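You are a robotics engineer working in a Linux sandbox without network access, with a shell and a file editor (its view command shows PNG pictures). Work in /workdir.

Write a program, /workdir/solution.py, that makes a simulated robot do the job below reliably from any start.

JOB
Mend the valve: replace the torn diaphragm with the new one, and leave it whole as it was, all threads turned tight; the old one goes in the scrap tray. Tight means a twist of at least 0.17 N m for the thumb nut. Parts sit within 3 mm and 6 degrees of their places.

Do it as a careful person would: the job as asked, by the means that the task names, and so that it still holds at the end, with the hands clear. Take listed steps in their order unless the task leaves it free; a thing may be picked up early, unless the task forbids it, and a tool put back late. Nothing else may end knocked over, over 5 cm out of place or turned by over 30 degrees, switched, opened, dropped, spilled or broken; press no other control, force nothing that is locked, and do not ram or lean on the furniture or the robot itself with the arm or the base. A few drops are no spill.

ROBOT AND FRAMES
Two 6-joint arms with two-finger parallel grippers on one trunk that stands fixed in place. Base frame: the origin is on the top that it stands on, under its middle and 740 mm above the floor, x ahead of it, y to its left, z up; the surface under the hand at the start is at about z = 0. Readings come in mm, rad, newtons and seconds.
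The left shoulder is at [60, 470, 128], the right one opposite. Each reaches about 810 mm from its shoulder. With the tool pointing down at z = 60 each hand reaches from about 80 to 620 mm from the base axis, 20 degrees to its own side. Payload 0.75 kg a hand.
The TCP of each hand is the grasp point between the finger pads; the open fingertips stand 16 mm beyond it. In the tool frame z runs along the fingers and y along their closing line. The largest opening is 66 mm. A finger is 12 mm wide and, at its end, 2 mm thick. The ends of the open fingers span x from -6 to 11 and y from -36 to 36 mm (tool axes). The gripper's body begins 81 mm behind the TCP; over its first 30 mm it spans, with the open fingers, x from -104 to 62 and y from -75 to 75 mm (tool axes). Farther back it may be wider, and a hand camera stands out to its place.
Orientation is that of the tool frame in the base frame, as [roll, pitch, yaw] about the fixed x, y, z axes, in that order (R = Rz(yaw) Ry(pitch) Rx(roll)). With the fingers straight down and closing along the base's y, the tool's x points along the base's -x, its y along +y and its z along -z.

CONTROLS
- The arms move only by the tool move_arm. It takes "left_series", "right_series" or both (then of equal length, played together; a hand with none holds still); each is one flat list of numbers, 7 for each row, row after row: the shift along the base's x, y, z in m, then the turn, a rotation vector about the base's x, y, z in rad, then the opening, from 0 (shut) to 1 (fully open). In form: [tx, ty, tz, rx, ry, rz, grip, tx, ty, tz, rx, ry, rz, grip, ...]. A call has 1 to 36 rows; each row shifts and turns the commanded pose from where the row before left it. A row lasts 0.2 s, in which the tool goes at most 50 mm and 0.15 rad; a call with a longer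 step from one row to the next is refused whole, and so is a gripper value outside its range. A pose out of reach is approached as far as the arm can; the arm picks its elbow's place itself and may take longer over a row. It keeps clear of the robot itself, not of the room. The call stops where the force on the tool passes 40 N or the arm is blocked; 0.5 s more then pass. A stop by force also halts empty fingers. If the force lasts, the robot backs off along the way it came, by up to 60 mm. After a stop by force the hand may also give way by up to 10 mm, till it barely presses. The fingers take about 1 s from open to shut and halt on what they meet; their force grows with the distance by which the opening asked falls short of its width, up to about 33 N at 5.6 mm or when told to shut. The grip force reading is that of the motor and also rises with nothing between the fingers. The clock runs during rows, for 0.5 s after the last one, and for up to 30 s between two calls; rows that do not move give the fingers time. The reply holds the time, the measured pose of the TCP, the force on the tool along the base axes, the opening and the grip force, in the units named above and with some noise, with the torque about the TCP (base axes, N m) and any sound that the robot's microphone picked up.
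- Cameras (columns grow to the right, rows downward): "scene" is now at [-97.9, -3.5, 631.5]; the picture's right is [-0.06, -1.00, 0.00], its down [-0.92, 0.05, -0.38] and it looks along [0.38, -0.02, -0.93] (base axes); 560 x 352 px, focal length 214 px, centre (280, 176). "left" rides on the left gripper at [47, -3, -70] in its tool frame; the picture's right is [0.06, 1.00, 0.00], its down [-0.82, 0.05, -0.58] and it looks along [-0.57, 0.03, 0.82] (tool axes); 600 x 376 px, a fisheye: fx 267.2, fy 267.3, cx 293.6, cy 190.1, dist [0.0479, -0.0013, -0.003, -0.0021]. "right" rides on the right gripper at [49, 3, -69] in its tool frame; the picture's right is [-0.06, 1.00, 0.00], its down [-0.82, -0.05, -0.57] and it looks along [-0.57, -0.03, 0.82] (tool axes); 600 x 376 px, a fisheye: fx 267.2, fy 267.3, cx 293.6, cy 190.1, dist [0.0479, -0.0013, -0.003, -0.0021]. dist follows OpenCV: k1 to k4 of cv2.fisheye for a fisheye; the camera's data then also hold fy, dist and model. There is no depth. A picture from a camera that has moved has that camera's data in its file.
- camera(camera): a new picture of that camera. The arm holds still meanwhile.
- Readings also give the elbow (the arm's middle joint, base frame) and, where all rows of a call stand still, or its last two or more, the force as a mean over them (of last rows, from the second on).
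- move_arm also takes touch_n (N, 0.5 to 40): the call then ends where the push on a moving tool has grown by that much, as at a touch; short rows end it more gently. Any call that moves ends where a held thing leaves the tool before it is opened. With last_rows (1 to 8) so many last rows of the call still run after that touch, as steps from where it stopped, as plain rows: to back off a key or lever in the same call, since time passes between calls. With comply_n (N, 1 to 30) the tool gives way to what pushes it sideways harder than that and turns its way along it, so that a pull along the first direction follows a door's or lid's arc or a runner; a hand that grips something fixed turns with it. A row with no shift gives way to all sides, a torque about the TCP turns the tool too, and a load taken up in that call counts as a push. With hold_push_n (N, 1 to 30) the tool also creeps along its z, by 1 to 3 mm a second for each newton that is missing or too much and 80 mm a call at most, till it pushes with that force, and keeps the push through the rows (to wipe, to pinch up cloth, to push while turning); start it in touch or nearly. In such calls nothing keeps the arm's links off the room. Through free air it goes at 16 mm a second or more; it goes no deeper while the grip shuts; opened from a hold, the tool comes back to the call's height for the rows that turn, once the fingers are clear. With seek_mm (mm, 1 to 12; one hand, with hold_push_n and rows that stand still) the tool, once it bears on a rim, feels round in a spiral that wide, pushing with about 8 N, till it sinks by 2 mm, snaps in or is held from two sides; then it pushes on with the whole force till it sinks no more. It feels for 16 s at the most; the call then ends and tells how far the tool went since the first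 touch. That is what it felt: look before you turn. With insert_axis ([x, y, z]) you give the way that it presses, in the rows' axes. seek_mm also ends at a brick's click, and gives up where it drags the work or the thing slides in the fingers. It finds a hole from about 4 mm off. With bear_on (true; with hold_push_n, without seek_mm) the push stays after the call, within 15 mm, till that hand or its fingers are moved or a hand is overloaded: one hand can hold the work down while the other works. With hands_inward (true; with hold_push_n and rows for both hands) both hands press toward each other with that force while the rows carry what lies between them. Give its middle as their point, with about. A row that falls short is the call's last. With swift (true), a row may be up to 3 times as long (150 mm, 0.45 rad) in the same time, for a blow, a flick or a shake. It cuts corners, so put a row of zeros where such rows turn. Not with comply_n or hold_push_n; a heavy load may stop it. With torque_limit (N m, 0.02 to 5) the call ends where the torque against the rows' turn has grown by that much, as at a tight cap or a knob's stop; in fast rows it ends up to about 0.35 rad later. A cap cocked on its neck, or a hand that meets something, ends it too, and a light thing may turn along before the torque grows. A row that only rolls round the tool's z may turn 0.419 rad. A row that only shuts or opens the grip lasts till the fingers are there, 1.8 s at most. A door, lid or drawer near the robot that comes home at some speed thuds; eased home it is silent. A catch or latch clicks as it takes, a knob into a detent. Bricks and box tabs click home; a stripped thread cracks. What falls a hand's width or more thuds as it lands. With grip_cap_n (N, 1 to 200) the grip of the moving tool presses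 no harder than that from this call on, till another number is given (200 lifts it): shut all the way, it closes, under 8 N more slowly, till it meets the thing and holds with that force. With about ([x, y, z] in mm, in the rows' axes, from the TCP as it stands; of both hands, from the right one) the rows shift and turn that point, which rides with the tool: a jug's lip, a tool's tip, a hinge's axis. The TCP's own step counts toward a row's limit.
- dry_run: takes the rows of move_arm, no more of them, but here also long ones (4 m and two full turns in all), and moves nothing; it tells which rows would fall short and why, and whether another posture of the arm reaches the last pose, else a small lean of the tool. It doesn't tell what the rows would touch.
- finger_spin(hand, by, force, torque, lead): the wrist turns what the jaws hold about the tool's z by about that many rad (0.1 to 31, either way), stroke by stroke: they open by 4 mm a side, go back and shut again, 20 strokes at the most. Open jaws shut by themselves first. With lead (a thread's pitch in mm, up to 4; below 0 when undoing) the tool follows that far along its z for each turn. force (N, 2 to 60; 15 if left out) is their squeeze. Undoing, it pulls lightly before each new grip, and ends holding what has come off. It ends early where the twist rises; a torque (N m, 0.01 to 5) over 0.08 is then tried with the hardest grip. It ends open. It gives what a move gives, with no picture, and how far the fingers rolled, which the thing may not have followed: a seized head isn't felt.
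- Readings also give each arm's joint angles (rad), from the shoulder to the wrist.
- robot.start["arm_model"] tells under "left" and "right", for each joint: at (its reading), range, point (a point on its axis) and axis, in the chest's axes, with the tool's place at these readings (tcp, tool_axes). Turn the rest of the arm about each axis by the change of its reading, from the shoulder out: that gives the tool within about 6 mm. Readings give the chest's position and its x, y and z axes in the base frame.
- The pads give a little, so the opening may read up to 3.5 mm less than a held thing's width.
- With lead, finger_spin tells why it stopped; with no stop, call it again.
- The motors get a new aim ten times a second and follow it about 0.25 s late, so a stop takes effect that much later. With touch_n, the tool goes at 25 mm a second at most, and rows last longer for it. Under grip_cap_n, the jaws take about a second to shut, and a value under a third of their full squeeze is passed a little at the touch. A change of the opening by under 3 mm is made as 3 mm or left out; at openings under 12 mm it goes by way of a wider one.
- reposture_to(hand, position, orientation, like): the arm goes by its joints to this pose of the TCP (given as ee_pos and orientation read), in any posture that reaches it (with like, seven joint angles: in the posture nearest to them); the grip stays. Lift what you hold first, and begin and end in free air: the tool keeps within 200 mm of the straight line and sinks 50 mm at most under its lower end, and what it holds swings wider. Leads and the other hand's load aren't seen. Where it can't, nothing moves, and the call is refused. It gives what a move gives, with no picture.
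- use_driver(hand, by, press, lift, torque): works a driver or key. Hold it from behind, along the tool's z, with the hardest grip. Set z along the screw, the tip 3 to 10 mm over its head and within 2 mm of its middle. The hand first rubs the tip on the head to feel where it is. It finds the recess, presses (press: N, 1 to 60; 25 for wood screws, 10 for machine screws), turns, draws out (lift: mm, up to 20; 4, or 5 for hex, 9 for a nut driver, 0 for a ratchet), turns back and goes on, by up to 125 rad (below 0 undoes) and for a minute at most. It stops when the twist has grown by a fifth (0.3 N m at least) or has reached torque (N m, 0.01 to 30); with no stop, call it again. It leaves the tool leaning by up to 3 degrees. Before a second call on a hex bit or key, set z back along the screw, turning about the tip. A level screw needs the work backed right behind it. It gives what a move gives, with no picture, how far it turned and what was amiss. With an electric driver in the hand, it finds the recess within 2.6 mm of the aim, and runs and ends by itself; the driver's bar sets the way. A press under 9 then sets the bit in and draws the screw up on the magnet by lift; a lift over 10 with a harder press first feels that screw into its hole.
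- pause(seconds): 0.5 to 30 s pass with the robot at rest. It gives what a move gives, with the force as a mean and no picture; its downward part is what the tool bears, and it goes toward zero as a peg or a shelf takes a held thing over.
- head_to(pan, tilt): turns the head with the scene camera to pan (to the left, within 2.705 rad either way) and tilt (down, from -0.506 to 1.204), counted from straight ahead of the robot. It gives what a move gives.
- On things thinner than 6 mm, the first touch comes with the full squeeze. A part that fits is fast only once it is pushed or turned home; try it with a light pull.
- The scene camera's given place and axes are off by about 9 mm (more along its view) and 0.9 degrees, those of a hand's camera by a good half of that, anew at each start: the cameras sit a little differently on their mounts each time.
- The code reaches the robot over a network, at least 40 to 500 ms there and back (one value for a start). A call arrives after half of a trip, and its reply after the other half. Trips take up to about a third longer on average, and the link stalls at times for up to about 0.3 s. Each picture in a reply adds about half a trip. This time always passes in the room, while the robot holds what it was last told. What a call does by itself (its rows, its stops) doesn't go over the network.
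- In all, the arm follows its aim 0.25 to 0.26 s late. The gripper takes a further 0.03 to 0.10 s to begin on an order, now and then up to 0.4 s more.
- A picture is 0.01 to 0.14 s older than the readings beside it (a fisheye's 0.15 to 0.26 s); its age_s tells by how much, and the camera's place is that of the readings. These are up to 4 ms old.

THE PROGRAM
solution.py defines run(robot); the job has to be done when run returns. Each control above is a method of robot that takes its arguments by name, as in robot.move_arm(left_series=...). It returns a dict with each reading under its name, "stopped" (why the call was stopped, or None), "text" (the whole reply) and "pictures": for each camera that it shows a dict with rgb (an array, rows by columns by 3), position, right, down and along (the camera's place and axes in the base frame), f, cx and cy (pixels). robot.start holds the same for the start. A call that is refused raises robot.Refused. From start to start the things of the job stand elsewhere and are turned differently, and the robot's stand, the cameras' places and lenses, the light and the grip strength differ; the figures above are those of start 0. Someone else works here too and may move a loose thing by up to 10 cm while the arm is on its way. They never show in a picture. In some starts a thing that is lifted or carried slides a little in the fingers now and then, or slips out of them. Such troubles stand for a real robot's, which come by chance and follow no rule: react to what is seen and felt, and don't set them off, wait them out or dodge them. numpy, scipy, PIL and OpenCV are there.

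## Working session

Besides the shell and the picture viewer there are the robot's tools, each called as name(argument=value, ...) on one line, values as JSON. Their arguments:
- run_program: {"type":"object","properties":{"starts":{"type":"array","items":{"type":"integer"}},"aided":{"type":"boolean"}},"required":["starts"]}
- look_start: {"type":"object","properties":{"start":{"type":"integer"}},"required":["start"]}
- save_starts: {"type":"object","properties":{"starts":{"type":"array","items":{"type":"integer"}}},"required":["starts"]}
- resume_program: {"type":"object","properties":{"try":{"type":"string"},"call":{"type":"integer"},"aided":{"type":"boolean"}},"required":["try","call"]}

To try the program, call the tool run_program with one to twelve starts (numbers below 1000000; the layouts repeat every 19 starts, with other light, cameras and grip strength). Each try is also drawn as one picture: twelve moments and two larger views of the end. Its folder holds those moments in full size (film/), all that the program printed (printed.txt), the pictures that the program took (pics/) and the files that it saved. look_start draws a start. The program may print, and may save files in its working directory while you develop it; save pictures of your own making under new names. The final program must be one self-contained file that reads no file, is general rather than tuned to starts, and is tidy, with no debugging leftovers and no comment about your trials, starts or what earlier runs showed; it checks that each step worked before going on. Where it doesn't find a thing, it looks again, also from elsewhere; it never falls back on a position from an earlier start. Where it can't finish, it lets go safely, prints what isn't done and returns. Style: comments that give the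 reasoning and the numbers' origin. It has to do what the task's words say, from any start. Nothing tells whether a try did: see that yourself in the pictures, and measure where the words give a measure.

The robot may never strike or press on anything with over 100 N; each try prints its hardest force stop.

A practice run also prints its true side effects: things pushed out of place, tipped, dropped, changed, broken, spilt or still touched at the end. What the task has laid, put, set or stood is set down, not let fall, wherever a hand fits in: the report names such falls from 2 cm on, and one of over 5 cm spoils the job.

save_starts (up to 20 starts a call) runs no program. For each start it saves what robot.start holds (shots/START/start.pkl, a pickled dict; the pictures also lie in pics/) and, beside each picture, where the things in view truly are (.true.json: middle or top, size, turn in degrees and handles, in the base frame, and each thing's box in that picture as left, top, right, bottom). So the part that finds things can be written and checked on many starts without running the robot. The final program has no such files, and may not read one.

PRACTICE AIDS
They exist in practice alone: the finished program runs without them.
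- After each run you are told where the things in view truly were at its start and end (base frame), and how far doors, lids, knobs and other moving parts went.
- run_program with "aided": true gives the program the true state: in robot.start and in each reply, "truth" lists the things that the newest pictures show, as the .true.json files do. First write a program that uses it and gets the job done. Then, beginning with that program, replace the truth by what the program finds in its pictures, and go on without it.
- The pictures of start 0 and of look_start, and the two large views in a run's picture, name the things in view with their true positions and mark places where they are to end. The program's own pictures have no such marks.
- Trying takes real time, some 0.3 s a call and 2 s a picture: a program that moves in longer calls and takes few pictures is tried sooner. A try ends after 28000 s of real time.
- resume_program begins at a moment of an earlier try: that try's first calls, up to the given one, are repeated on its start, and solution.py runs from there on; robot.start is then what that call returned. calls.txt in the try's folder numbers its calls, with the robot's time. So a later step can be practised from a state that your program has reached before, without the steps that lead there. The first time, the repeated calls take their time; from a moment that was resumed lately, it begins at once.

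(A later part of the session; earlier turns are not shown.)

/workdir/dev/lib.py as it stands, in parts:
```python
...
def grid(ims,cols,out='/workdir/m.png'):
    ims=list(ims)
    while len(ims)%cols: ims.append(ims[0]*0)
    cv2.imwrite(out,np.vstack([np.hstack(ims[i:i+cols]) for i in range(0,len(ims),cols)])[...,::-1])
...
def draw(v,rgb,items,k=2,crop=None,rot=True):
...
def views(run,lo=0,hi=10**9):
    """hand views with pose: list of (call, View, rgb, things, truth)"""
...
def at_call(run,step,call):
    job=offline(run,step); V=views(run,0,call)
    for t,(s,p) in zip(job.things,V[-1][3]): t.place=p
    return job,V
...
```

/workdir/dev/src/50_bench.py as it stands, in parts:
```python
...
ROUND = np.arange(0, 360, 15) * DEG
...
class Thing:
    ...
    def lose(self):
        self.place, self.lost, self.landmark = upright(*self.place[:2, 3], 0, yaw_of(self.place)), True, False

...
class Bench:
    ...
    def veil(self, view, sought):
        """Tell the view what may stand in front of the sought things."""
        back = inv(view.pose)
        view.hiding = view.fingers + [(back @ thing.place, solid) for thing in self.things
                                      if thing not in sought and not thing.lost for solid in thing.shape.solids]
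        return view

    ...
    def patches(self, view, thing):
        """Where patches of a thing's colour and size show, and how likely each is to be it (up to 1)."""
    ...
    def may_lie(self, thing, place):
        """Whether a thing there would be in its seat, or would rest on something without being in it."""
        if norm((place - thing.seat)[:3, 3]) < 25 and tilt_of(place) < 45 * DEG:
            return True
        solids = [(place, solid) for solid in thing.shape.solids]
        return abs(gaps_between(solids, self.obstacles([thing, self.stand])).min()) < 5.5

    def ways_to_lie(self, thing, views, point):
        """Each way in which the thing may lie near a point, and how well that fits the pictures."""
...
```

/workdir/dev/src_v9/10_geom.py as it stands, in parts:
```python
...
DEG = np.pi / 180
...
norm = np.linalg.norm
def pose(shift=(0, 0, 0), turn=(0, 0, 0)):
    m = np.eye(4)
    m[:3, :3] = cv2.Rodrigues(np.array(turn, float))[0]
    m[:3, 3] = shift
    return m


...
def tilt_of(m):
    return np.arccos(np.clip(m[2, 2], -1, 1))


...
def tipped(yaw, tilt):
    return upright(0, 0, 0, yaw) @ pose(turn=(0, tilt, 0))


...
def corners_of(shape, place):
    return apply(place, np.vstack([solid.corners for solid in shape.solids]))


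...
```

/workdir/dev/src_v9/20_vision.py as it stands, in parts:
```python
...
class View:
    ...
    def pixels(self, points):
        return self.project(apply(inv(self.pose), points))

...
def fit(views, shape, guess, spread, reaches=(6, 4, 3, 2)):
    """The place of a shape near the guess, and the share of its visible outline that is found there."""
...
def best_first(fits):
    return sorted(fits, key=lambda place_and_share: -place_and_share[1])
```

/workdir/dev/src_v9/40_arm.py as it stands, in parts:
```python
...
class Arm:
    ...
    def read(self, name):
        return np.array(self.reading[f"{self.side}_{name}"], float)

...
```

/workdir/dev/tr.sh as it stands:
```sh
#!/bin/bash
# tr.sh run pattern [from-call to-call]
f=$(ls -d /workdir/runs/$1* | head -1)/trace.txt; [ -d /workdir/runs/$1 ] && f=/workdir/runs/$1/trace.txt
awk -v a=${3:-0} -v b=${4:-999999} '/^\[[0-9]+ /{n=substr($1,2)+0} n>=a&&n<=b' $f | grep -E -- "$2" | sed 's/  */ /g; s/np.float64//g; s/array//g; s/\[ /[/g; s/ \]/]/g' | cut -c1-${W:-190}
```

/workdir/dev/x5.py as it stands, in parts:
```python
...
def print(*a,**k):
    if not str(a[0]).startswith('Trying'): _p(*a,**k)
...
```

```bash
cd /workdir/dev; ls -d ../runs/051*; cat ../runs/051_start618/printed.txt | tail -20; W=170 ./tr.sh 051_start618 'examine|find|slip|drop|DROP|Trouble' | tail -40; sed -n 1,200p lib.py
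```

```text
../runs/051_start612
../runs/051_start618
../runs/051_start619
../runs/051_start620
../runs/051_start621
../runs/051_start622
../runs/051_start623
../runs/051_start624
Trying again: the thumb nut slipped out of the fingers.
Trying again: the thumb nut slipped out of the fingers.
Trying again: the bonnet slipped out of the fingers.
Trying again: the bonnet is nowhere to be seen.
Trying again: the bonnet is not where it was.
Trying again: the bonnet slipped out of the fingers.
Trying again: the bonnet slipped out of the fingers.
Trying again: the bonnet is nowhere to be seen.
Trying again: the bonnet is nowhere to be seen.
Trying again: the bonnet is nowhere to be seen.
Trying again: the bonnet is nowhere to be seen.
FAILED in step 10 Trouble('the bonnet is nowhere to be seen')
[284 390s] TROUBLE the thumb nut slipped out of the fingers
[309 421s] examine thumb nut [105. 161. 0.] [(0, (1.0)), (180, (0.75))]
[319 451s] TROUBLE the thumb nut slipped out of the fingers
[345 491s] examine thumb nut [103. 163. 0.] [(0, (0.98)), (180, (0.74))]
[896 1212s] TROUBLE the bonnet slipped out of the fingers
[920 1243s] examine bonnet [88. 138. 0.] [(127, (0.28)), (53, (0.21))]
[929 1262s] examine bonnet [109. 166. 0.] [(127, (0.49)), (50, (0.47))]
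[989 1348s] examine bonnet [71. 185. 0.] [(121, (0.47)), (52, (0.05))]
[1013 1392s] examine bonnet [103. 196. 0.] [(121, (0.61)), (147, (0.07))]
[1039 1443s] examine bonnet [91. 187. 0.] [(121, (0.65)), (148, (0.12))]
[1091 1522s] examine bonnet [320. 426. 0.] [(0, (0.87)), (121, (0.19))]
[1102 1547s] TROUBLE the bonnet slipped out of the fingers
[1125 1579s] examine bonnet [315. 415. 0.] [(0, (0.93)), (121, (0.13))]
[1139 1611s] TROUBLE the bonnet slipped out of the fingers
[1179 1657s] examine bonnet [332. 179. 0.] [(96, (0.06)), (137, (-0.01))]
[1257 1750s] examine bonnet [333. 179. 0.] [(121, (0.1)), (43, (-0.03))]
[1336 1844s] examine bonnet [334. 179. 0.] [(111, (0.09)), (90, (-0.05))]
[1415 1939s] examine bonnet [332. 179. 0.] [(110, (0.06)), (137, (-0.02))]
[1492 2031s] examine bonnet [332. 178. 0.] [(129, (0.06)), (110, (0.04))]
 self.find(thing)
 File "solution.py", line 1437, in find
 raise Trouble(f"the {thing.shape.name} is nowhere to be seen")
<run_path>.Trouble: the bonnet is nowhere to be seen
import glob,pickle,json,sys
for _f in sorted(glob.glob('/workdir/dev/'+__import__('os').environ.get('SRC','src')+'/*.py')): exec(compile(open(_f).read(),_f,'exec'))
np.set_printoptions(precision=2,suppress=True,linewidth=220)
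def rd(r,side): return pose(r[side+'_ee_pos'],Rotation.from_euler('xyz',r[side+'_orientation']).as_rotvec())
def dg(t): return np.r_[t[:3],t[3:]/DEG]
def load(run):
    import os
    d=sorted(glob.glob(f'/workdir/runs/{run}*'))[0] if not os.path.isdir(f'/workdir/runs/{run}') else f'/workdir/runs/{run}'
    f=open(d+'/log.pkl','rb'); L=[]
    while True:
        try: L.append(pickle.load(f))
        except Exception: return L
        if isinstance(L[-1][-1],dict):
            for p in (L[-1][-1].get('pictures') or {}).values():
                if p['rgb'].ndim<3: p['rgb']=cv2.imdecode(p['rgb'],1)[...,::-1]
def TRACE(*a): pass
def br(x,g=0.7): return (255*(x/255.)**g).astype(np.uint8)
def grid(ims,cols,out='/workdir/m.png'):
    ims=list(ims)
    while len(ims)%cols: ims.append(ims[0]*0)
    cv2.imwrite(out,np.vstack([np.hstack(ims[i:i+cols]) for i in range(0,len(ims),cols)])[...,::-1])
def dimfit(VS,make,g0,free=True,reaches=(4,3,2)):
    """make(g)->shape in world frame. linearised fit of dimensions and view poses"""
    names=list(g0); g=np.array([g0[n] for n in names],float); N=len(VS); K=len(g)
    for reach in reaches:
        sh=make(dict(zip(names,g))); alts=[make(dict(zip(names,g+1e-3*e))) for e in np.eye(K)]; Js=[];Es=[]
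        for k,v in enumerate(VS):
            M=inv(v.pose); eye=v.pose[:3,3]; o=sh.outline(eye); seen=v.clear(apply(M,o[:,:3]))
            for s in sh.solids: seen&=np.isinf(s.entry(eye,o[:,:3],-.4))
            f,px,n=find_edges(v,o[seen],M,reach); idx=np.flatnonzero(seen)[f]
            r=lambda MM,oo:((v.project(apply(MM,oo[idx,:3]))-px)*n).sum(1)
            e=r(M,o); J=np.zeros((len(e),K+6*N))
            for j,a in enumerate(alts):
                oo=a.outline(eye)
                if len(oo)==len(o): J[:,j]=(r(M,oo)-e)*1e3
            if free:
                for j in range(6): J[:,K+6*k+j]=(r(M@moved(np.eye(4),np.eye(6)[j]*1e-5),o)-e)*1e5
            Js.append(J);Es.append(e)
        J=np.vstack(Js);e=np.concatenate(Es);x=np.zeros(J.shape[1])
        for sc in (2,1,.5,.35,.35,.35):
            W=J.T/(1+((e+J@x)/sc)**2); x=-np.linalg.solve(W@J+1e-2*np.eye(len(x)),W@e)
        g+=x[:K]
        for k,v in enumerate(VS): v.pose=inv(inv(v.pose)@moved(np.eye(4),x[K+6*k:K+6*k+6]))
    print(dict(zip(names,g.round(2).tolist())),np.median(abs(e+J@x))); return dict(zip(names,g))
def draw(v,rgb,items,k=2,crop=None,rot=True):
    im=cv2.resize(br(rgb),None,fx=k,fy=k,interpolation=cv2.INTER_CUBIC)
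    for shape,place in items:
        o=visible_outline(v,shape,place)
        if not len(o): continue
        M=inv(v.pose)@place; f,px,n=find_edges(v,o,M,2); p=v.project(apply(M,o[:,:3])); good=np.zeros(len(o),bool); good[f]=abs(((p[f]-px)*n).sum(1))<.9
        for a,b in zip(p,good): cv2.circle(im,tuple(int(x) for x in np.round((a+.5)*k-.5)),1,(0,255,255) if b else (255,0,255),-1)
    if rot: im=im[::-1,::-1]
    if crop: im=im[int(crop[1]*k):int(crop[3]*k),int(crop[0]*k):int(crop[2]*k)]
    return np.ascontiguousarray(im)
def KEEP(*a): pass
def TRUE(*a): return ''
def views(run,lo=0,hi=10**9):
    """hand views with pose: list of (call, View, rgb, things, truth)"""
    L=load(run); out=[]; last=None
    for e in L:
        if e[1]=='camera' and e[2]['camera']!='scene': last=e
        if e[1]=='view' and lo<=e[0]<=hi:
            d=last[3]['pictures'][last[2]['camera']]; v=View(d); v.pose=e[2]; v.mount=e[3]; v.width=e[4]
            v.fingers=v.hiding=[(inv(e[3]),s) for s in finger_solids(round(e[4]))]
            out.append((e[0],v,d['rgb'],e[5],last[3].get('truth')))
    return out
def show(run,calls,names=None,k=2,crop=None,cols=3):
    ims=[]
    for n,v,rgb,th,tr in views(run):
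        if n in calls: ims.append(draw(v,rgb,[(globals()[s],p) for s,p in th if names and s in names],k,crop))
    grid(ims,cols)
def offline(run,step):
    """a Job in the state at the beginning of a step, with no robot"""
    L=load(run); S=[e for e in L if e[1]=='state' and e[2]==step][0][3]
    class R: start=L[0][3]
    src=open('/workdir/dev/dbg.py').read(); exec(src[src.index('def thaw'):src.index('RESUME=')],globals())
    job=Job(R); thaw(job,S); return job
def why(job,arm,tool,opening,ignored=(),under=12):
    own=[('hand%d'%i,s) for i,s in enumerate(HAND)]+[('fing%d'%i,s) for i,s in enumerate(finger_solids(round(opening)))]; out=[]
    for t in job.things+[None]:
        if t in ignored: continue
        for k,o in enumerate(t.shape.solids if t else [TOP]):
            th=t.place if t else np.eye(4)
            for n,s in own:
                g=max(o.gap(apply(inv(th)@tool,s.corners)),s.gap(apply(inv(tool)@th,o.corners)))
                if g<under: out.append((t.shape.__name__ if t else 'top',k,n,int(g)))
    return out
def at_call(run,step,call):
    job=offline(run,step); V=views(run,0,call)
    for t,(s,p) in zip(job.things,V[-1][3]): t.place=p
    return job,V
def wire(v,rgb,items,k=1):
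    im=cv2.resize(br(rgb,.55),None,fx=k,fy=k,interpolation=cv2.INTER_CUBIC)
    for solids,place in items:
        for s in solids:
            P=apply(place,s.corners)
            for a in v.pixels(P): cv2.circle(im,tuple(int(x) for x in np.clip(a*k,-999,9999)),2,(0,255,255),-1)
    return np.ascontiguousarray(im[::-1,::-1] if v.dist is not None else im)
def cases():
    out=pickle.load(open('/workdir/dev/cases.pkl','rb'))
    for c in out:
        V=[]
        for p,e in c['views']:
            p['rgb']=cv2.imdecode(p['rgb'],1)[...,::-1]; v=View(p); v.pose=e[2]; v.rgb=p['rgb']; v.fingers=v.hiding=[(inv(e[3]),s) for s in finger_solids(round(e[4]))]; V.append(v)
        yield c,V
def state_at(run,step,call):
    job,V=at_call(run,step,call); L=load(run); r=[e for e in L if e[0]<=call and e[1]=='move_arm'][-1][3]
    for a in job.arms: a.note(r); a.opening=a.width
    return job
```

```bash
cd /workdir/dev; cat t37.py; W=200 ./tr.sh 051_start618 '.' 1125 1185 | cut -c1-200 | tail -50; ls -la ../runs/051_start618; python3 - <<'E'
exec(open('/workdir/dev/lib.py').read())
V=views('051_start618',1139,1180); print([v[0] for v in V])
V=views('051_start618',896,1040); print([v[0] for v in V])
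E
```

```text
from lib import *
run=sys.argv[1]; calls=list(map(int,sys.argv[3:]))
grid([draw(v,rgb,[(globals()[s],p) for s,p in th if s in sys.argv[2]],.8) for n,v,rgb,th,tr in views(run,min(calls),max(calls)) if n in calls or len(calls)==2],3)
[1125 1579s] measure thumb nut [-3.49 -1.48 -1.28 0.04 0.09 0.] 0.97 [210.5 343.82 -2.19] 
[1125 1579s] examine bonnet [315. 415. 0.] [(0, (0.93)), (121, (0.13))]
[1125 1579s] is [0. 0. 1.] 
[1125 1579s] carrier left 180.0 2.157
[1126 1579s] routes 1 0
[1126 1579s] travel left [329.7 408.99 103.36] -6.543 heights [115, 115, 103]
[1129 1596s] measure bonnet [-0.08 0.44 -0.39 0.1 0.32 -0.] 1.0 [326.35 409.81 -0.53] 
[1129 1596s] settle 0 [0.24 0.11 0. 0.11 -0.05 0.25]
[1131 1599s] settle 1 [-0.19 0.09 0.35 0.24 -0.12 -0.38]
[1132 1601s] closed bonnet 29.1 [0.4 0.6 3.8] [-0.32 0.2 0.44 0.14 0.01 -0.37]
[1134 1603s] hold bonnet [-0.43 -0.11 -0.4 0.09 -0.5 0.05] 1.0 [2.97 0.11 62.75] 
[1136 1603s] routes 2 0
[1136 1603s] travel left [229.78 155.71 173.56] 0.432 heights [174, 174, 174]
[1138 1609s] INDUCED bonnet [243.06 206.97 106.78]
[1139 1611s] TROUBLE the bonnet slipped out of the fingers
[1142 1614s] routes 1 0
[1142 1614s] travel left [267.26 260.33 200.] -109.255 heights [212, 212, 200]
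[1145 1619s] aim left [0.71 -0.08 0.24 0.06 0.09 -0.04] 0.745 193
[1146 1619s] routes 1 0
[1146 1619s] travel left [216.08 252.91 200.] -54.255 heights [201, 201, 200]
[1148 1622s] aim left [0.35 0.12 -0.15 -0.02 0.02 -0.1] 0.898 157
[1149 1622s] routes 1 0
[1149 1622s] travel left [192.8 206.73 200.] 0.745 heights [202, 202, 200]
[1151 1624s] aim left [-0.06 -0.43 -0.49 0.05 -0.02 -0.02] 0.725 160
[1152 1624s] routes 1 0
[1152 1624s] travel left [279.9 469.9 330.] -0.0 heights [220, 330, 330]
[1156 1630s] leaflet [449.35 72.13 0.26] 0.368
[1158 1632s] leaflet [444.21 69.9 -2.04] 0.491
[1160 1634s] leaflet [452.76 73.68 3.36] 0.149
[1162 1636s] leaflet [443.87 73.75 0.07] 0.325
[1164 1638s] leaflet [451.2 71.46 -0.38] 0.392
[1165 1638s] routes 1 0
[1165 1638s] travel left [376.43 301.09 185.18] -106.904 heights [335, 220, 185]
[1170 1644s] routes 1 0
[1170 1644s] travel left [287.18 236.67 117.02] -46.904 heights [185, 185, 117]
[1175 1650s] routes 1 0
[1175 1650s] travel left [274.39 133.59 117.02] 43.096 heights [127, 127, 117]
[1179 1657s] aim left [-0.05 0.2 0.27 -0.16 -0.21 -0.07] 0.808 105
[1179 1657s] examine bonnet [332. 179. 0.] [(96, (0.06)), (137, (-0.01))]
[1180 1657s] routes 1 0
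[1180 1657s] travel left [383.15 263.29 200.] -94.453 heights [200, 200, 200]
[1185 1670s] routes 1 0
[1185 1670s] travel left [335.56 243.04 200.] -39.453 heights [200, 200, 200]
total 30124
drwxr-xr-x   4 agent agent     4096 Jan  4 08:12 .
drwxr-xr-x 179 agent agent     4096 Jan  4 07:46 ..
-rw-r--r--   1 agent agent    32570 Jan  1  1970 calls.txt
drwxr-xr-x   2 agent agent     4096 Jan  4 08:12 film
-rw-r--r--   1 agent agent  1620366 Jan  1  1970 film.png
-rw-r--r--   1 agent agent 28970971 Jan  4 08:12 log.pkl
drwxr-xr-x   2 agent agent    20480 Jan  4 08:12 pics
-rw-r--r--   1 agent agent      619 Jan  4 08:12 printed.txt
-rw-r--r--   1 agent agent   105777 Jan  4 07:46 solution.py
-rw-r--r--   1 agent agent    67025 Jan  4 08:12 trace.txt
[1145, 1148, 1151, 1169, 1174, 1179]
[902, 905, 908, 913, 916, 920, 923, 926, 929, 946, 949, 953, 956, 959, 962, 965, 968, 972, 975, 978, 983, 986, 989, 995, 999, 1002, 1007, 1010, 1013, 1016, 1022, 1025, 1028, 1033, 1036, 1039]
```

```bash
cd /workdir/dev; python3 t37.py 051_start618 None 1145 1148 1151 1169 1174 1179 1007 1010 1013
```

```text
(no output)
```

View /workdir/m.png

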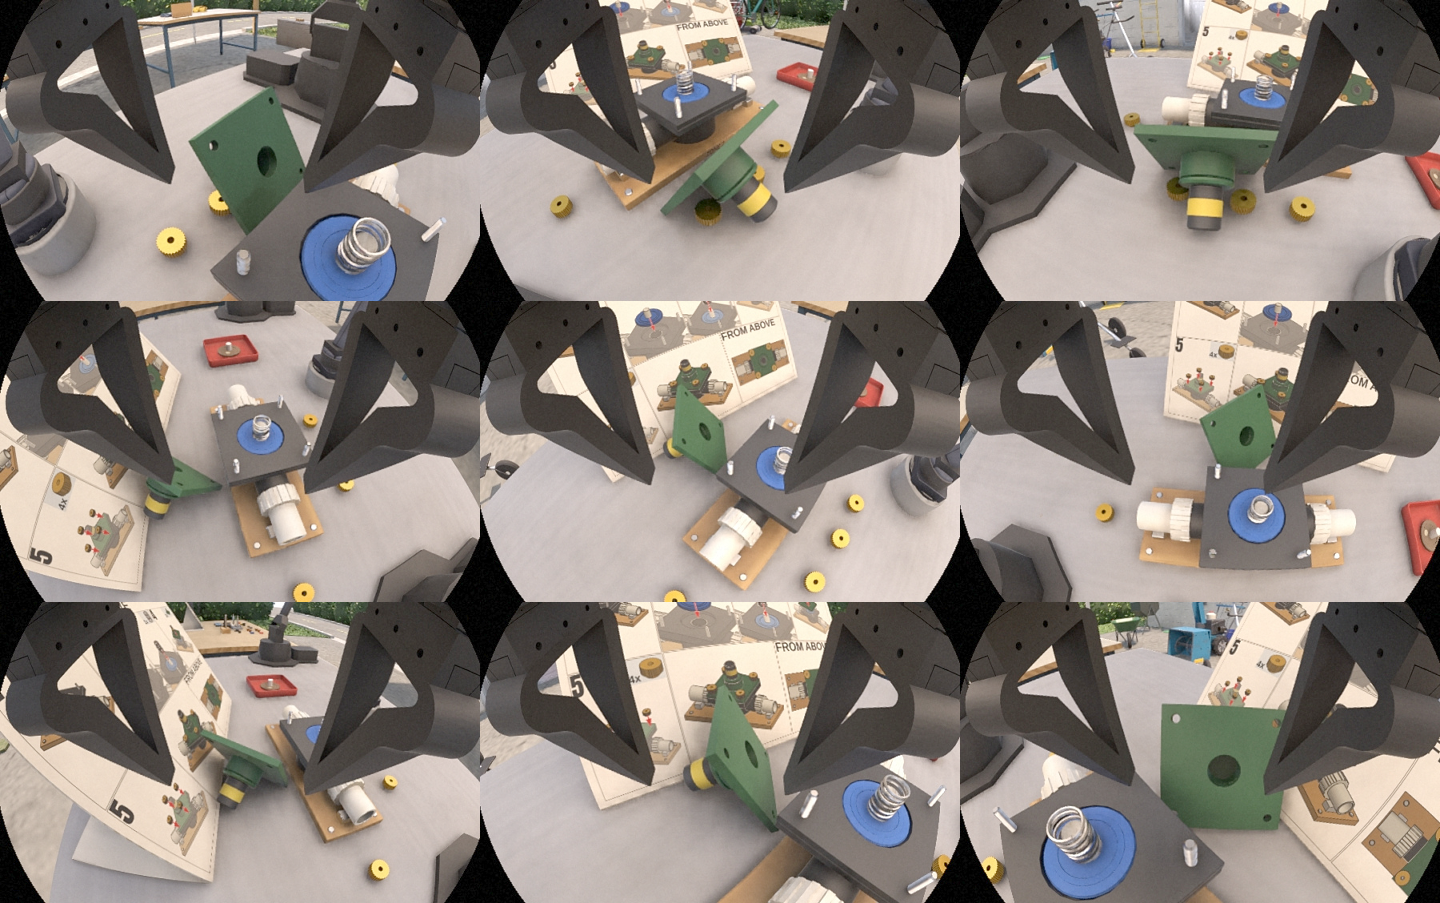

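```bash
cd /workdir/dev; cat t27.sh; cat t27.py; cat t24.py; grep -n "ways_to_lie" -A28 src/50_bench.py | sed -n 1,60p; grep -h "examine bonnet" ../runs/*/trace.txt | wc -l; grep "examine bonnet" ../runs/*/trace.txt | cut -c1-150; nproc
```

```text
(OMP_NUM_THREADS=1 python3 t26.py 0 $1 & OMP_NUM_THREADS=1 python3 t26.py 1 $1; wait); python3 - <<'E'
import pickle,collections
O=sorted(sum((pickle.load(open(f'/tmp/ex{k}.pkl','rb')) for k in (0,1)),[]),key=lambda o:o[-1]); G=collections.defaultdict(list)
for o in O: G[o[:2]].append(o)
for k,v in sorted(G.items(),key=str):
    if k[1] is None: print(k,[(o[2],round(float(o[3]),2)) for o in v if o[3]>.4]); continue
    print(k,len(v),'least share %.2f least margin %.2f mean margin %.2f'%(min(o[3] for o in v),min(o[3]-o[4] for o in v),sum(o[3]-o[4] for o in v)/len(v)),'wrong',[(o[2],round(float(o[3]),2),o[5]) for o in v if o[2] is None or abs(o[2]-k[1])>12])
E
# collect all examine cases (views, things, truth) into cases.pkl
from lib import *
import re,os
C=[]
for d in sorted(glob.glob('/workdir/runs/035*')+glob.glob('/workdir/runs/039*')+glob.glob('/workdir/runs/031*')):
    run=d.split('/')[-1]; T=open(d+'/trace.txt').read().splitlines(); L=load(run); cams={e[0]:e for e in L if e[1]=='camera'}; VW={e[0]:e for e in L if e[1]=='view'}
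    states=[e for e in L if e[1]=='state']
    for i,l in enumerate(T):
        m=re.match(r'\[(\d+) \d+s\] examine (.*?) \[(.*?)\]',l)
        if not m or int(m[1]) not in VW: continue
        n=int(m[1]); k=re.search(r'TRUE \[(.*?)\].*tilt (\d+) mine \[(.*?)\]',T[i+1]) if '   is' in T[i+1] else None
        ns=[c for c in sorted(VW) if c<=n][-3:]
        S=[e for e in states if e[0]<=n][-1][3]
        def pic(c):
            p=dict(cams[c][3]['pictures'][cams[c][2]['camera']]); p['rgb']=cv2.imencode('.jpg',p['rgb'][...,::-1],[cv2.IMWRITE_JPEG_QUALITY,96,cv2.IMWRITE_JPEG_SAMPLING_FACTOR,cv2.IMWRITE_JPEG_SAMPLING_FACTOR_444])[1]; return p
        C.append(dict(run=run,call=n,name=m[2],point=np.array(m[3].split(),float),true=(np.array(k[1].split(),float),int(k[2])) if k else None,views=[(pic(c),VW[c]) for c in ns],state=S))
pickle.dump(C,open('cases.pkl','wb')); print(len(C),os.path.getsize('cases.pkl')/1e6)
import collections; print(collections.Counter((c['name'],c['true'] and c['true'][1]) for c in C))
450:    def ways_to_lie(self, thing, views, point):
451-        """Each way in which the thing may lie near a point, and how well that fits the pictures."""
452-        shape = thing.shape
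453-        seen = [(view, patch) for view in views for patch, _ in self.patches(view, thing)
454-                if norm(view.pixels(patch) - view.pixels(point)) < 80]
455-        seen = seen[:6] or [(view, point) for view in views]
456-        for view in views:
457-            self.veil(view, [thing])
458-        # Lying flat is the rule, so leaning on something has to fit distinctly better.
459-        for tilt, give, doubt in [(tilt * DEG, 0.002, 0) for tilt in shape.rests] + [(tilt, 0.3, 0.15)
460-                                                                                     for tilt in ROUND[1:12:2]]:
461-            spread, fits = (8, 8, 2 + 20 * give, give, give, 0.3), []
462-            for (view, patch), yaw in itertools.product(seen, ROUND[::2]):
463-                guess, ray = tipped(yaw, tilt) @ pose((0, 0, -shape.middle)), view.pose[:3, 3] - patch
464-                guess = pose(patch - ray / ray[2] * corners_of(shape, guess)[:, 2].min()) @ guess
465-                fits.append(fit([view], shape, guess, spread, (12, 8, 5, 3)))
466-            for guess, _ in best_first(fits)[:8]:
467-                place = fit(views, shape, guess, spread)[0]
468-                if self.may_lie(thing, place):
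469-                    # The arm's pose is good to a few mm only, so in the end each picture judges by itself.
470-                    shares = [max(fit([view], shape, near, (2, 2, 2, 0.01, 0.01, 0.02))[1]
471-                                  for near in (place, search(view, shape, place, 8))) for view in views]
472-                    yield place, (np.mean(shares) + np.median(shares)) / 2 - doubt
473-
474-    def examine(self, thing, point):
475-        """Look closely at a point; if the thing is there, note how it lies."""
476-        views = list(self.views_around(thing, point))
477-        for other in self.things:  # its neighbours may have been knocked, and the fingers have to pass between
478-            loose = not (other.lost or other.seated or other in (thing, self.stand, self.leaflet))
--
481:        fits = best_first(self.ways_to_lie(thing, views, point))
482-        TRACE("examine", thing.shape.name, point.round(), [(round(tilt_of(p) / DEG), round(s, 2)) for p, s in fits[:1] + [f for f in fits if abs(tilt_of(f[0]) - tilt_of(fits[0][0])) > 0.3][:1]])
483-        place = best_of(fits, 0.55)
484-        if place is not None:
485-            thing.found_at(place)
486-            TRACE("   is", thing.place[:3, 2], TRUE(thing))
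487-        return place is not None
488-
489-    def search_views(self, last):
490-        """Sets of pictures: with a hand from over a place, from the head, and with a hand from all round."""
491-        def from_over(point):
492-            arm = self.nearest_arm(point)
493-            arm.opening = WIDEST
494-            return self.views_over(arm, point)
495-
496-        yield from_over(last)
497-        yield self.overviews()
498-        for out in SIDES:
499-            yield from_over(last + 130 * out)
500-
501-    def find(self, thing):
502-        """Look for a lost part; after each set of pictures, examine the likeliest patches so far."""
503-        patches, examined = [], []
504-        for views in self.search_views(thing.place[:3, 3]):
505-            patches = best_first(patches + [patch for view in views for patch in self.patches(view, thing)])
506-            for least in (-np.inf, 0.3, 0.5):
507-                point = best_of([new for new in patches if all(norm(new[0] - old) > 25 for old in examined)], least)
508-                if point is None:
509-                    break
51
../runs/023_start0/trace.txt:[742 982s] examine bonnet [366.42 388.78   0.  ] [(array([375.06, 380.92,  -0.49]), 0, np.float64(0.98))]
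../runs/024_start14/trace.txt:[701 1076s] examine bonnet [160.09 148.74  70.  ] [(array([157.24, 134.93,  69.18]), 0, np.float64(1.0))]
../runs/024_start9/trace.txt:[775 1115s] examine bonnet [-80.01 149.23   0.  ] [(array([-87.91, 145.72,   1.48]), 1, np.float64(0.99))]
../runs/026_start14/trace.txt:[1759 2684s] examine bonnet [ 54. 226.   0.] [(0, np.float64(0.93)), (121, np.float64(0.12))]
../runs/029_start15/trace.txt:[827 1213s] examine bonnet [306. 457.   0.] [(0, np.float64(0.89)), (121, np.float64(0.14))]
../runs/035_start100/trace.txt:[669 1133s] examine bonnet [-61. 285.   0.] [(0, np.float64(0.88)), (121, np.float64(0.22))]
../runs/035_start106/trace.txt:[1060 1730s] examine bonnet [370. 193.   0.] [(0, np.float64(0.9)), (121, np.float64(0.12))]
../runs/035_start106/trace.txt:[1091 1786s] examine bonnet [377. 202.   0.] [(0, np.float64(0.88)), (121, np.float64(0.25))]
../runs/035_start106/trace.txt:[1118 1841s] examine bonnet [372. 190.   0.] [(0, np.float64(0.89)), (121, np.float64(0.19))]
../runs/035_start115/trace.txt:[653 1080s] examine bonnet [206.  61.  70.] [(0, np.float64(0.99)), (121, np.float64(0.1))]
../runs/035_start115/trace.txt:[869 1456s] examine bonnet [-45. 274.   0.] [(0, np.float64(0.91)), (121, np.float64(0.08))]
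../runs/035_start117/trace.txt:[870 1439s] examine bonnet [ 107. -130.   70.] [(5, np.float64(0.82)), (121, np.float64(0.22))]
../runs/039_start102/trace.txt:[883 1235s] examine bonnet [-27. 150.   0.] [(0, np.float64(0.93)), (121, np.float64(0.17))]
../runs/040_start509/trace.txt:[658 884s] examine bonnet [258. 105.  70.] [(0, np.float64(0.99)), (121, np.float64(0.11))]
../runs/041_start514/trace.txt:[672 988s] examine bonnet [215.  59.  70.] [(0, np.float64(0.98)), (121, np.float64(0.19))]
../runs/041_start516/trace.txt:[592 820s] examine bonnet [ 220. -150.    0.] [(0, np.float64(0.88)), (121, np.float64(0.22))]
../runs/042_start521/trace.txt:[813 1241s] examine bonnet [-81. 207.   0.] [(0, np.float64(0.96)), (121, np.float64(0.24))]
../runs/042_start521/trace.txt:[838 1293s] examine bonnet [-88. 206.   0.] [(0, np.float64(0.88)), (121, np.float64(0.23))]
../runs/044_start601/trace.txt:[757 1022s] examine bonnet [197. 147.  70.] [(0, np.float64(0.94)), (101, np.float64(0.12))]
../runs/044_start601/trace.txt:[796 1080s] examine bonnet [254. 323.   0.] [(0, np.float64(0.84)), (121, np.float64(0.2))]
../runs/044_start601/trace.txt:[846 1138s] examine bonnet [262. 340.   0.] [(0, np.float64(0.87)), (121, np.float64(0.15))]
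../runs/044_start603/trace.txt:[651 897s] examine bonnet [171. 160.  70.] [(0, np.float64(0.77)), (122, np.float64(0.08))]
../runs/045_start603/trace.txt:[679 952s] examine bonnet [-58. 189.   0.] [(0, np.float64(0.92)), (121, np.float64(0.18))]
../runs/045_start617/trace.txt:[710 976s] examine bonnet [ 55. 317.   0.] [(121, np.float64(0.75)), (58, np.float64(0.57))]
../runs/045_start617/trace.txt:[753 1057s] examine bonnet [ 59. 297.   0.] [(121, np.float64(0.75)), (58, np.float64(0.53))]
../runs/045_start617/trace.txt:[789 1126s] examine bonnet [ 89. 315.   0.] [(121, np.float64(0.72)), (58, np.float64(0.51))]
../runs/046_start608/trace.txt:[775 1284s] examine bonnet [241. 100.  70.] [(7, np.float64(0.83)), (121, np.float64(0.31))]
../runs/046_start608/trace.txt:[1060 1724s] examine bonnet [  9. 165.   0.] [(0, np.float64(0.96)), (121, np.float64(0.1))]
../runs/046_start610/trace.txt:[1162 1599s] examine bonnet [ 78. 246.   0.] [(12, np.float64(0.75)), (121, np.float64(0.16))]
../runs/046_start611/trace.txt:[676 942s] examine bonnet [ 237. -336.    0.] [(0, np.float64(0.93)), (121, np.float64(0.22))]
../runs/046_start614/trace.txt:[766 1163s] examine bonnet [390. 301.   0.] [(7, np.float64(0.81)), (121, np.float64(0.06))]
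../runs/047_start532/trace.txt:[847 1083s] examine bonnet [-36. 128.   0.] [(0, np.float64(0.97)), (83, np.float64(0.09))]
../runs/047_start535/trace.txt:[823 1044s] examine bonnet [ 262. -284.    0.] [(0, np.float64(0.95)), (93, np.float64(0.12))]
../runs/051_start612/trace.txt:[1282 1763s] examine bonnet [-124.  357.    0.] [(0, np.float64(0.9)), (121, np.float64(0.22))]
../runs/051_start612/trace.txt:[1319 1825s] examine bonnet [-14. 244.   0.] [(11, np.float64(0.78)), (99, np.float64(0.13))]
../runs/051_start618/trace.txt:[920 1243s] examine bonnet [ 88. 138.   0.] [(127, np.float64(0.28)), (53, np.float64(0.21))]
../runs/051_start618/trace.txt:[929 1262s] examine bonnet [109. 166.   0.] [(127, np.float64(0.49)), (50, np.float64(0.47))]
../runs/051_start618/trace.txt:[989 1348s] examine bonnet [ 71. 185.   0.] [(121, np.float64(0.47)), (52, np.float64(0.05))]
../runs/051_start618/trace.txt:[1013 1392s] examine bonnet [103. 196.   0.] [(121, np.float64(0.61)), (147, np.float64(0.07))]
../runs/051_start618/trace.txt:[1039 1443s] examine bonnet [ 91. 187.   0.] [(121, np.float64(0.65)), (148, np.float64(0.12))]
../runs/051_start618/trace.txt:[1091 1522s] examine bonnet [320. 426.   0.] [(0, np.float64(0.87)), (121, np.float64(0.19))]
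../runs/051_start618/trace.txt:[1125 1579s] examine bonnet [315. 415.   0.] [(0, np.float64(0.93)), (121, np.float64(0.13))]
../runs/051_start618/trace.txt:[1179 1657s] examine bonnet [332. 179.   0.] [(96, np.float64(0.06)), (137, np.float64(-0.01))]
../runs/051_start618/trace.txt:[1257 1750s] examine bonnet [333. 179.   0.] [(121, np.float64(0.1)), (43, np.float64(-0.03))]
../runs/051_start618/trace.txt:[1336 1844s] examine bonnet [334. 179.   0.] [(111, np.float64(0.09)), (90, np.float64(-0.05))]
../runs/051_start618/trace.txt:[1415 1939s] examine bonnet [332. 179.   0.] [(110, np.float64(0.06)), (137, np.float64(-0.02))]
../runs/051_start618/trace.txt:[1492 2031s] examine bonnet [332. 178.   0.] [(129, np.float64(0.06)), (110, np.float64(0.04))]
../runs/051_start621/trace.txt:[661 879s] examine bonnet [144. 109.  70.] [(0, np.float64(0.99)), (121, np.float64(0.16))]
../runs/051_start621/trace.txt:[697 931s] examine bonnet [144. 109.  70.] [(0, np.float64(0.99)), (121, np.float64(0.15))]
../runs/051_start623/trace.txt:[1288 2055s] examine bonnet [275.  79.  70.] [(7, np.float64(0.81)), (28, np.float64(0.15))]
../runs/051_start624/trace.txt:[1055 1646s] examine bonnet [251. 391.   0.] [(0, np.float64(0.93)), (121, np.float64(0.17))]
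2cat: t27.py: No such file or directory
```

```bash
cd /workdir/dev; cat t26.py; cat > t51.py <<'E'
from lib import *
import time
CS=[('045_start617',5,710,(55,317)),('045_start617',5,753,(59,297)),('045_start617',5,789,(89,315)),('051_start618',10,920,(88,138)),('051_start618',10,929,(109,166)),('051_start618',10,989,(71,185)),('051_start618',10,1013,(103,196)),('051_start618',10,1039,(91,187)),('051_start618',10,1179,(332,179))]
ims=[]
for k in map(int,sys.argv[1:]):
    run,step,call,p=CS[k]
    job,V=at_call(run,step,call); V=V[-3:]; job.bonnet.lose(); p=np.array([*p,0.])
    vs=[v[1] for v in V]
    print(k,[[ (q.round(),round(s,2)) for q,s in job.patches(v,job.bonnet)] for v in vs])
    t=time.time(); F=best_first(job.ways_to_lie(job.bonnet,vs,p))
    print('  ',[(round(tilt_of(q)/DEG),q[:3,3].round(),round(s,2)) for q,s in F[:2]],round(time.time()-t))
    ims+=[draw(v[1],v[2],[(Bonnet,F[0][0])] if F else [],.8) for v in V]
grid(ims,3)
E
python3 t51.py 3 4 5 8
```

```text
# replay the examine cases: t26.py part nparts
from lib import *
import lib,time
job=offline('031_start25',1); out=[]
for i,(c,V) in enumerate(cases()):
    if i%2!=int(sys.argv[1]) or (len(sys.argv)>2 and sys.argv[2] not in c['name']): continue
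    lib.thaw(job,c['state'])
    for t,(s,p) in zip(job.things,c['views'][-1][1][5]): t.place=p
    same=[t for t in job.things if getattr(t.shape,'name','')==c['name']]
    thing=min(same,key=lambda t:norm(t.place[:3,3]-c['point'])+1000*(t.place[2,3]!=0)); thing.lose()
    F=best_first(job.ways_to_lie(thing,V,c['point']))
    fold=(lambda p:min(tilt_of(p),np.pi-tilt_of(p))) if c['name']=='spring' else tilt_of
    if not F: out.append((c['name'],c['true'] and c['true'][1],None,0,0,i)); continue
    alt=[f for f in F if abs(fold(f[0])-fold(F[0][0]))>.3][:1]
    out.append((c['name'],c['true'] and c['true'][1],round(fold(F[0][0])/DEG),F[0][1],alt[0][1] if alt else 0,i))
pickle.dump(out,open(f'/tmp/ex{sys.argv[1]}.pkl','wb'))
3 [[(array([ 74., 220.,   0.]), np.float64(0.39))], [(array([104., 143.,   0.]), np.float64(0.61))], [(array([161., 158.,   8.]), np.float64(0.32))]]
   [(121, array([116., 172.,  51.]), np.float64(0.28)), (53, array([104., 173.,  47.]), np.float64(0.24))] 9
4 [[(array([100., 132.,   0.]), np.float64(0.6))], [(array([144., 156.,   0.]), np.float64(0.26))], [(array([143., 206.,   0.]), np.float64(0.32)), (array([136., 258.,   0.]), np.float64(0.19))]]
   [(127, array([108., 174.,  53.]), np.float64(0.46)), (127, array([109., 174.,  52.]), np.float64(0.45))] 11
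5 [[(array([ 76., 200.,   0.]), np.float64(0.56))], [(array([148., 172.,   0.]), np.float64(0.26))], [(array([180., 208.,  11.]), np.float64(0.53)), (array([151., 163.,   0.]), np.float64(0.33)), (array([137., 251.,   0.]), np.float64(0.18))]]
   [(121, array([122., 191.,  47.]), np.float64(0.45)), (121, array([119., 203.,  48.]), np.float64(0.39))] 8
8 [[], [], [(array([332., 192.,   0.]), np.float64(0.27))]]
   [(103, array([309., 154.,  59.]), np.float64(0.08)), (111, array([297., 151.,  65.]), np.float64(0.07))] 4
```

View /workdir/m.png

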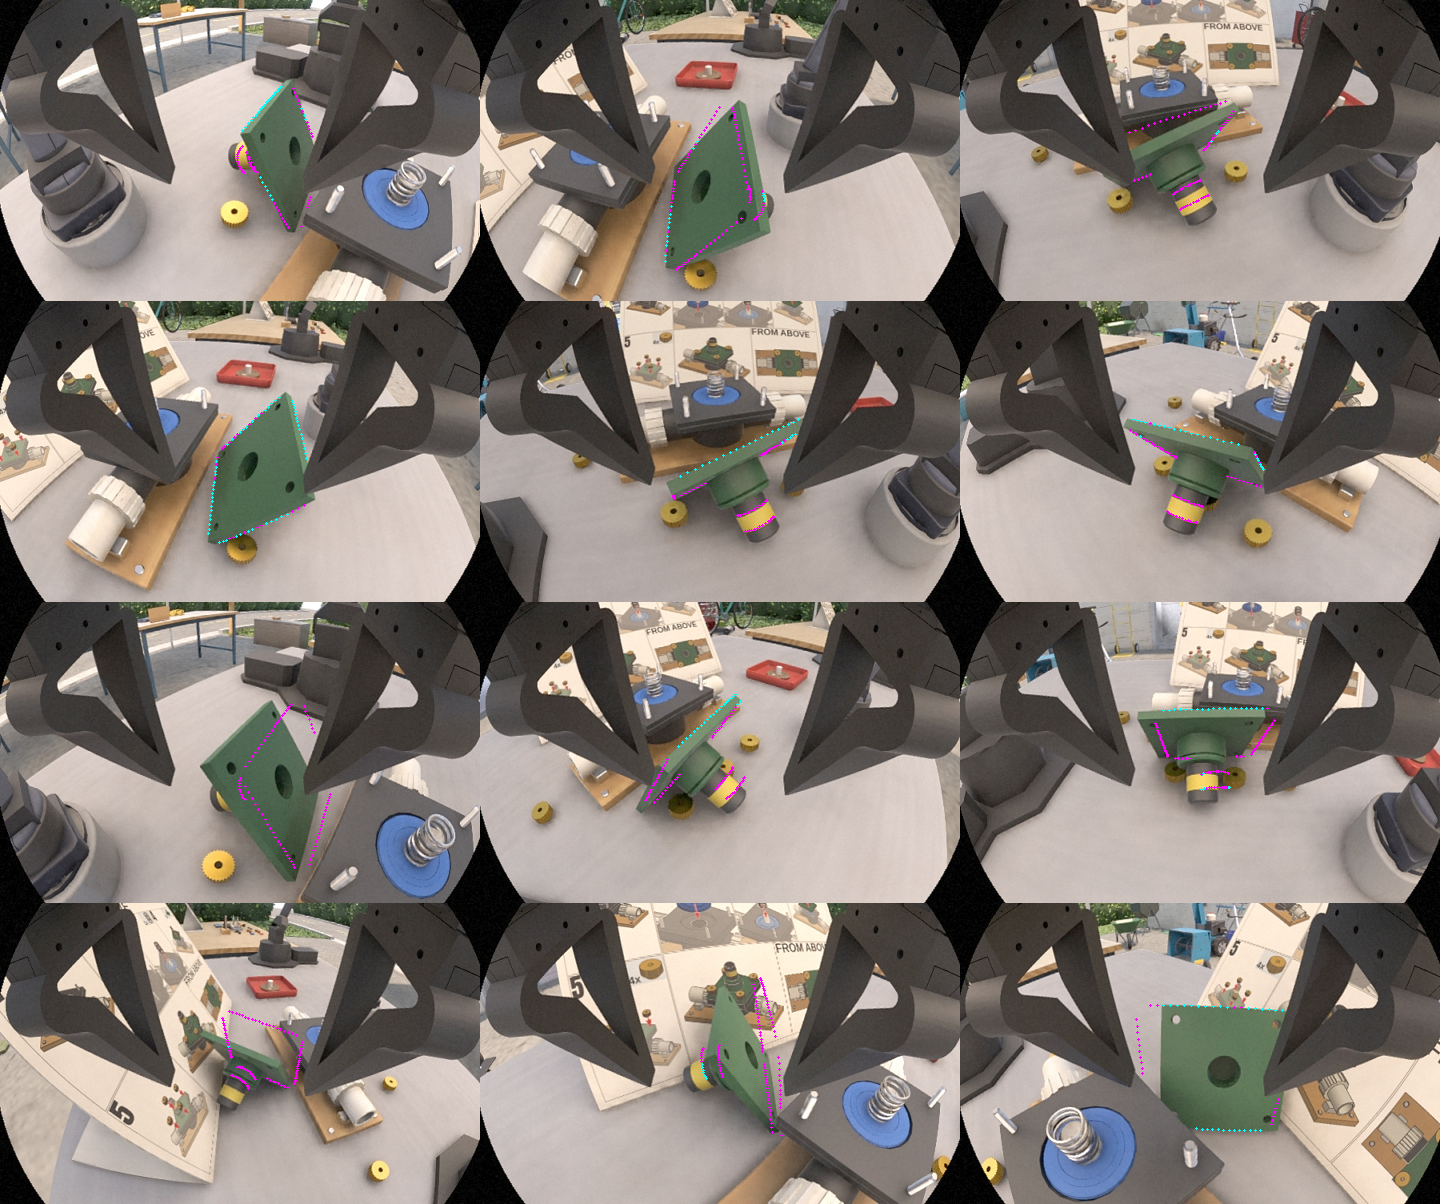

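```bash
cd /workdir/dev; cat > t52.py <<'E'
from lib import *
import time
CS=[('045_start617',5,710,(55,317)),('045_start617',5,753,(59,297)),('045_start617',5,789,(89,315)),('051_start618',10,920,(88,138)),('051_start618',10,929,(109,166)),('051_start618',10,989,(71,185)),('051_start618',10,1013,(103,196)),('051_start618',10,1039,(91,187)),('051_start618',10,1179,(332,179))]
MODE=sys.argv[1]
def ways(self, thing, views, point):
    shape = thing.shape
    seen = [(view, patch) for view in views for patch, _ in self.patches(view, thing)
            if norm(view.pixels(patch) - view.pixels(point)) < 80]
    seen = seen[:6] or [(view, point) for view in views]
    for view in views:
        self.veil(view, [thing])
    for tilt, give, doubt in [(tilt * DEG, 0.002, 0) for tilt in shape.rests] + [(tilt, 0.3, 0.15) for tilt in ROUND[1:12:2]]:
        spread, fits = (8, 8, 2 + 20 * give, give, give, 0.3), []
        if 'w' in MODE: spread=(25,25,*spread[2:])
        if 'g' in MODE and give<.01: spread=(*spread[:3],0.02,0.02,0.3)
        for (view, patch), yaw in itertools.product(seen, ROUND[::2]):
            guess, ray = tipped(yaw, tilt) @ pose((0, 0, -shape.middle)), view.pose[:3, 3] - patch
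            guess = pose(patch - ray / ray[2] * corners_of(shape, guess)[:, 2].min()) @ guess
            if 's' in MODE: guess=search(view,shape,guess,shape.radius/2)
            fits.append(fit(views if 'm' in MODE else [view], shape, guess, spread, (30,20,12,8,5,3) if 'r' in MODE else (12, 8, 5, 3)))
        for guess, _ in best_first(fits)[:8]:
            place = fit(views, shape, guess, spread,(20,12,8,5,3,2) if 'j' in MODE else (6,4,3,2))[0]
            if self.may_lie(thing, place):
                shares = [max(fit([view], shape, near, (2, 2, 2, 0.01, 0.01, 0.02))[1]
                              for near in (place, search(view, shape, place, 8))) for view in views]
                yield place, (np.mean(shares) + np.median(shares)) / 2 - doubt
ims=[]
for k in list(map(int,sys.argv[2:])) or range(len(CS)):
    run,step,call,p=CS[k]
    job,V=at_call(run,step,call); V=V[-3:]; job.bonnet.lose(); p=np.array([*p,0.])
    vs=[v[1] for v in V]
    t=time.time(); F=best_first(ways(job,job.bonnet,vs,p))
    alt=[f for f in F if abs(tilt_of(f[0])-tilt_of(F[0][0]))>.3][:1]
    print(MODE,k,[(round(tilt_of(q)/DEG),q[:3,3].round().tolist(),round(float(s),2)) for q,s in F[:1]+alt],round(time.time()-t))
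    ims+=[draw(v[1],v[2],[(Bonnet,F[0][0])] if F else [],.8) for v in V]
if sys.argv[2:]: grid(ims,3)
E
export OMP_NUM_THREADS=1; (python3 t52.py swj > /tmp/a; python3 t52.py rwj >>/tmp/a) & (python3 t52.py mrw > /tmp/b; python3 t52.py smrwg >> /tmp/b); wait; cat /tmp/a /tmp/b
```

```text
Still running in the background as job /tmp/bash_jobs.1000/cbd3ccd265dc (pid 11434).
```

```bash
cat /tmp/a /tmp/b
```

```text
swj 0 [(121, [82.0, 298.0, 50.0], 0.72), (58, [77.0, 303.0, 46.0], 0.57)] 19
swj 1 [(121, [82.0, 299.0, 50.0], 0.74), (58, [77.0, 304.0, 46.0], 0.5)] 19
swj 2 [(121, [109.0, 315.0, 50.0], 0.69), (58, [104.0, 318.0, 46.0], 0.49)] 21
swj 3 [(53, [104.0, 173.0, 47.0], 0.28), (121, [113.0, 178.0, 48.0], 0.26)] 16
swj 4 [(127, [108.0, 174.0, 53.0], 0.46), (51, [103.0, 173.0, 50.0], 0.44)] 18
swj 5 [(121, [119.0, 203.0, 48.0], 0.4), (156, [44.0, 185.0, 71.0], 0.11)] 15
swj 6 [(121, [117.0, 202.0, 51.0], 0.6), (39, [110.0, 212.0, 46.0], 0.05)] 15
swj 7 [(121, [116.0, 202.0, 49.0], 0.65), (147, [133.0, 191.0, 67.0], 0.11)] 16
swj 8 [] 10
rwj 0 [(121, [82.0, 298.0, 50.0], 0.72), (58, [77.0, 303.0, 46.0], 0.57)] 19
rwj 1 [(121, [82.0, 299.0, 50.0], 0.73), (58, [77.0, 304.0, 46.0], 0.5)] 21
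rwj 2 [(121, [109.0, 315.0, 50.0], 0.69), (58, [104.0, 318.0, 46.0], 0.49)] 22
rwj 3 [(121, [112.0, 178.0, 47.0], 0.28), (53, [104.0, 173.0, 47.0], 0.26)] 16
rwj 4 [(127, [108.0, 174.0, 53.0], 0.46), (50, [103.0, 173.0, 50.0], 0.44)] 19
rwj 5 [(121, [119.0, 203.0, 48.0], 0.39), (54, [106.0, 167.0, 54.0], 0.04)] 16
rwj 6 [(121, [117.0, 202.0, 51.0], 0.59), (143, [128.0, 205.0, 66.0], 0.16)] 16
rwj 7 [(121, [116.0, 202.0, 49.0], 0.64), (149, [117.0, 194.0, 78.0], 0.1)] 16
rwj 8 [(111, [295.0, 150.0, 66.0], 0.05)] 8
mrw 0 [(121, [82.0, 298.0, 50.0], 0.72), (58, [77.0, 303.0, 46.0], 0.58)] 31
mrw 1 [(121, [82.0, 299.0, 50.0], 0.73), (58, [77.0, 304.0, 46.0], 0.5)] 29
mrw 2 [(121, [109.0, 315.0, 50.0], 0.69), (58, [104.0, 318.0, 46.0], 0.49)] 36
mrw 3 [(121, [113.0, 178.0, 47.0], 0.28), (53, [104.0, 173.0, 47.0], 0.26)] 27
mrw 4 [(127, [108.0, 174.0, 53.0], 0.46), (51, [103.0, 173.0, 50.0], 0.45)] 39
mrw 5 [(121, [119.0, 203.0, 48.0], 0.39), (158, [48.0, 158.0, 73.0], 0.08)] 27
mrw 6 [(121, [117.0, 202.0, 51.0], 0.59), (34, [122.0, 205.0, 56.0], 0.11)] 28
mrw 7 [(121, [116.0, 202.0, 49.0], 0.64), (28, [123.0, 202.0, 52.0], 0.07)] 28
mrw 8 [(45, [320.0, 163.0, 52.0], 0.26), (94, [307.0, 156.0, 60.0], -0.05)] 11
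smrwg 0 [(122, [82.0, 298.0, 50.0], 0.72), (58, [77.0, 303.0, 46.0], 0.57)] 35
smrwg 1 [(122, [82.0, 299.0, 50.0], 0.73), (58, [77.0, 304.0, 46.0], 0.5)] 36
smrwg 2 [(122, [110.0, 314.0, 50.0], 0.72), (58, [104.0, 318.0, 46.0], 0.49)] 43
smrwg 3 [(127, [110.0, 175.0, 52.0], 0.35), (53, [104.0, 173.0, 47.0], 0.26)] 29
smrwg 4 [(127, [108.0, 174.0, 53.0], 0.59), (51, [103.0, 173.0, 50.0], 0.44)] 39
smrwg 5 [(121, [119.0, 203.0, 47.0], 0.38), (158, [48.0, 158.0, 73.0], 0.08)] 29
smrwg 6 [(122, [118.0, 202.0, 51.0], 0.6), (143, [130.0, 203.0, 64.0], 0.12)] 30
smrwg 7 [(123, [117.0, 202.0, 50.0], 0.64), (26, [92.0, 227.0, 25.0], -0.01)] 29
smrwg 8 [(44, [326.0, 180.0, 44.0], 0.1)] 11
```

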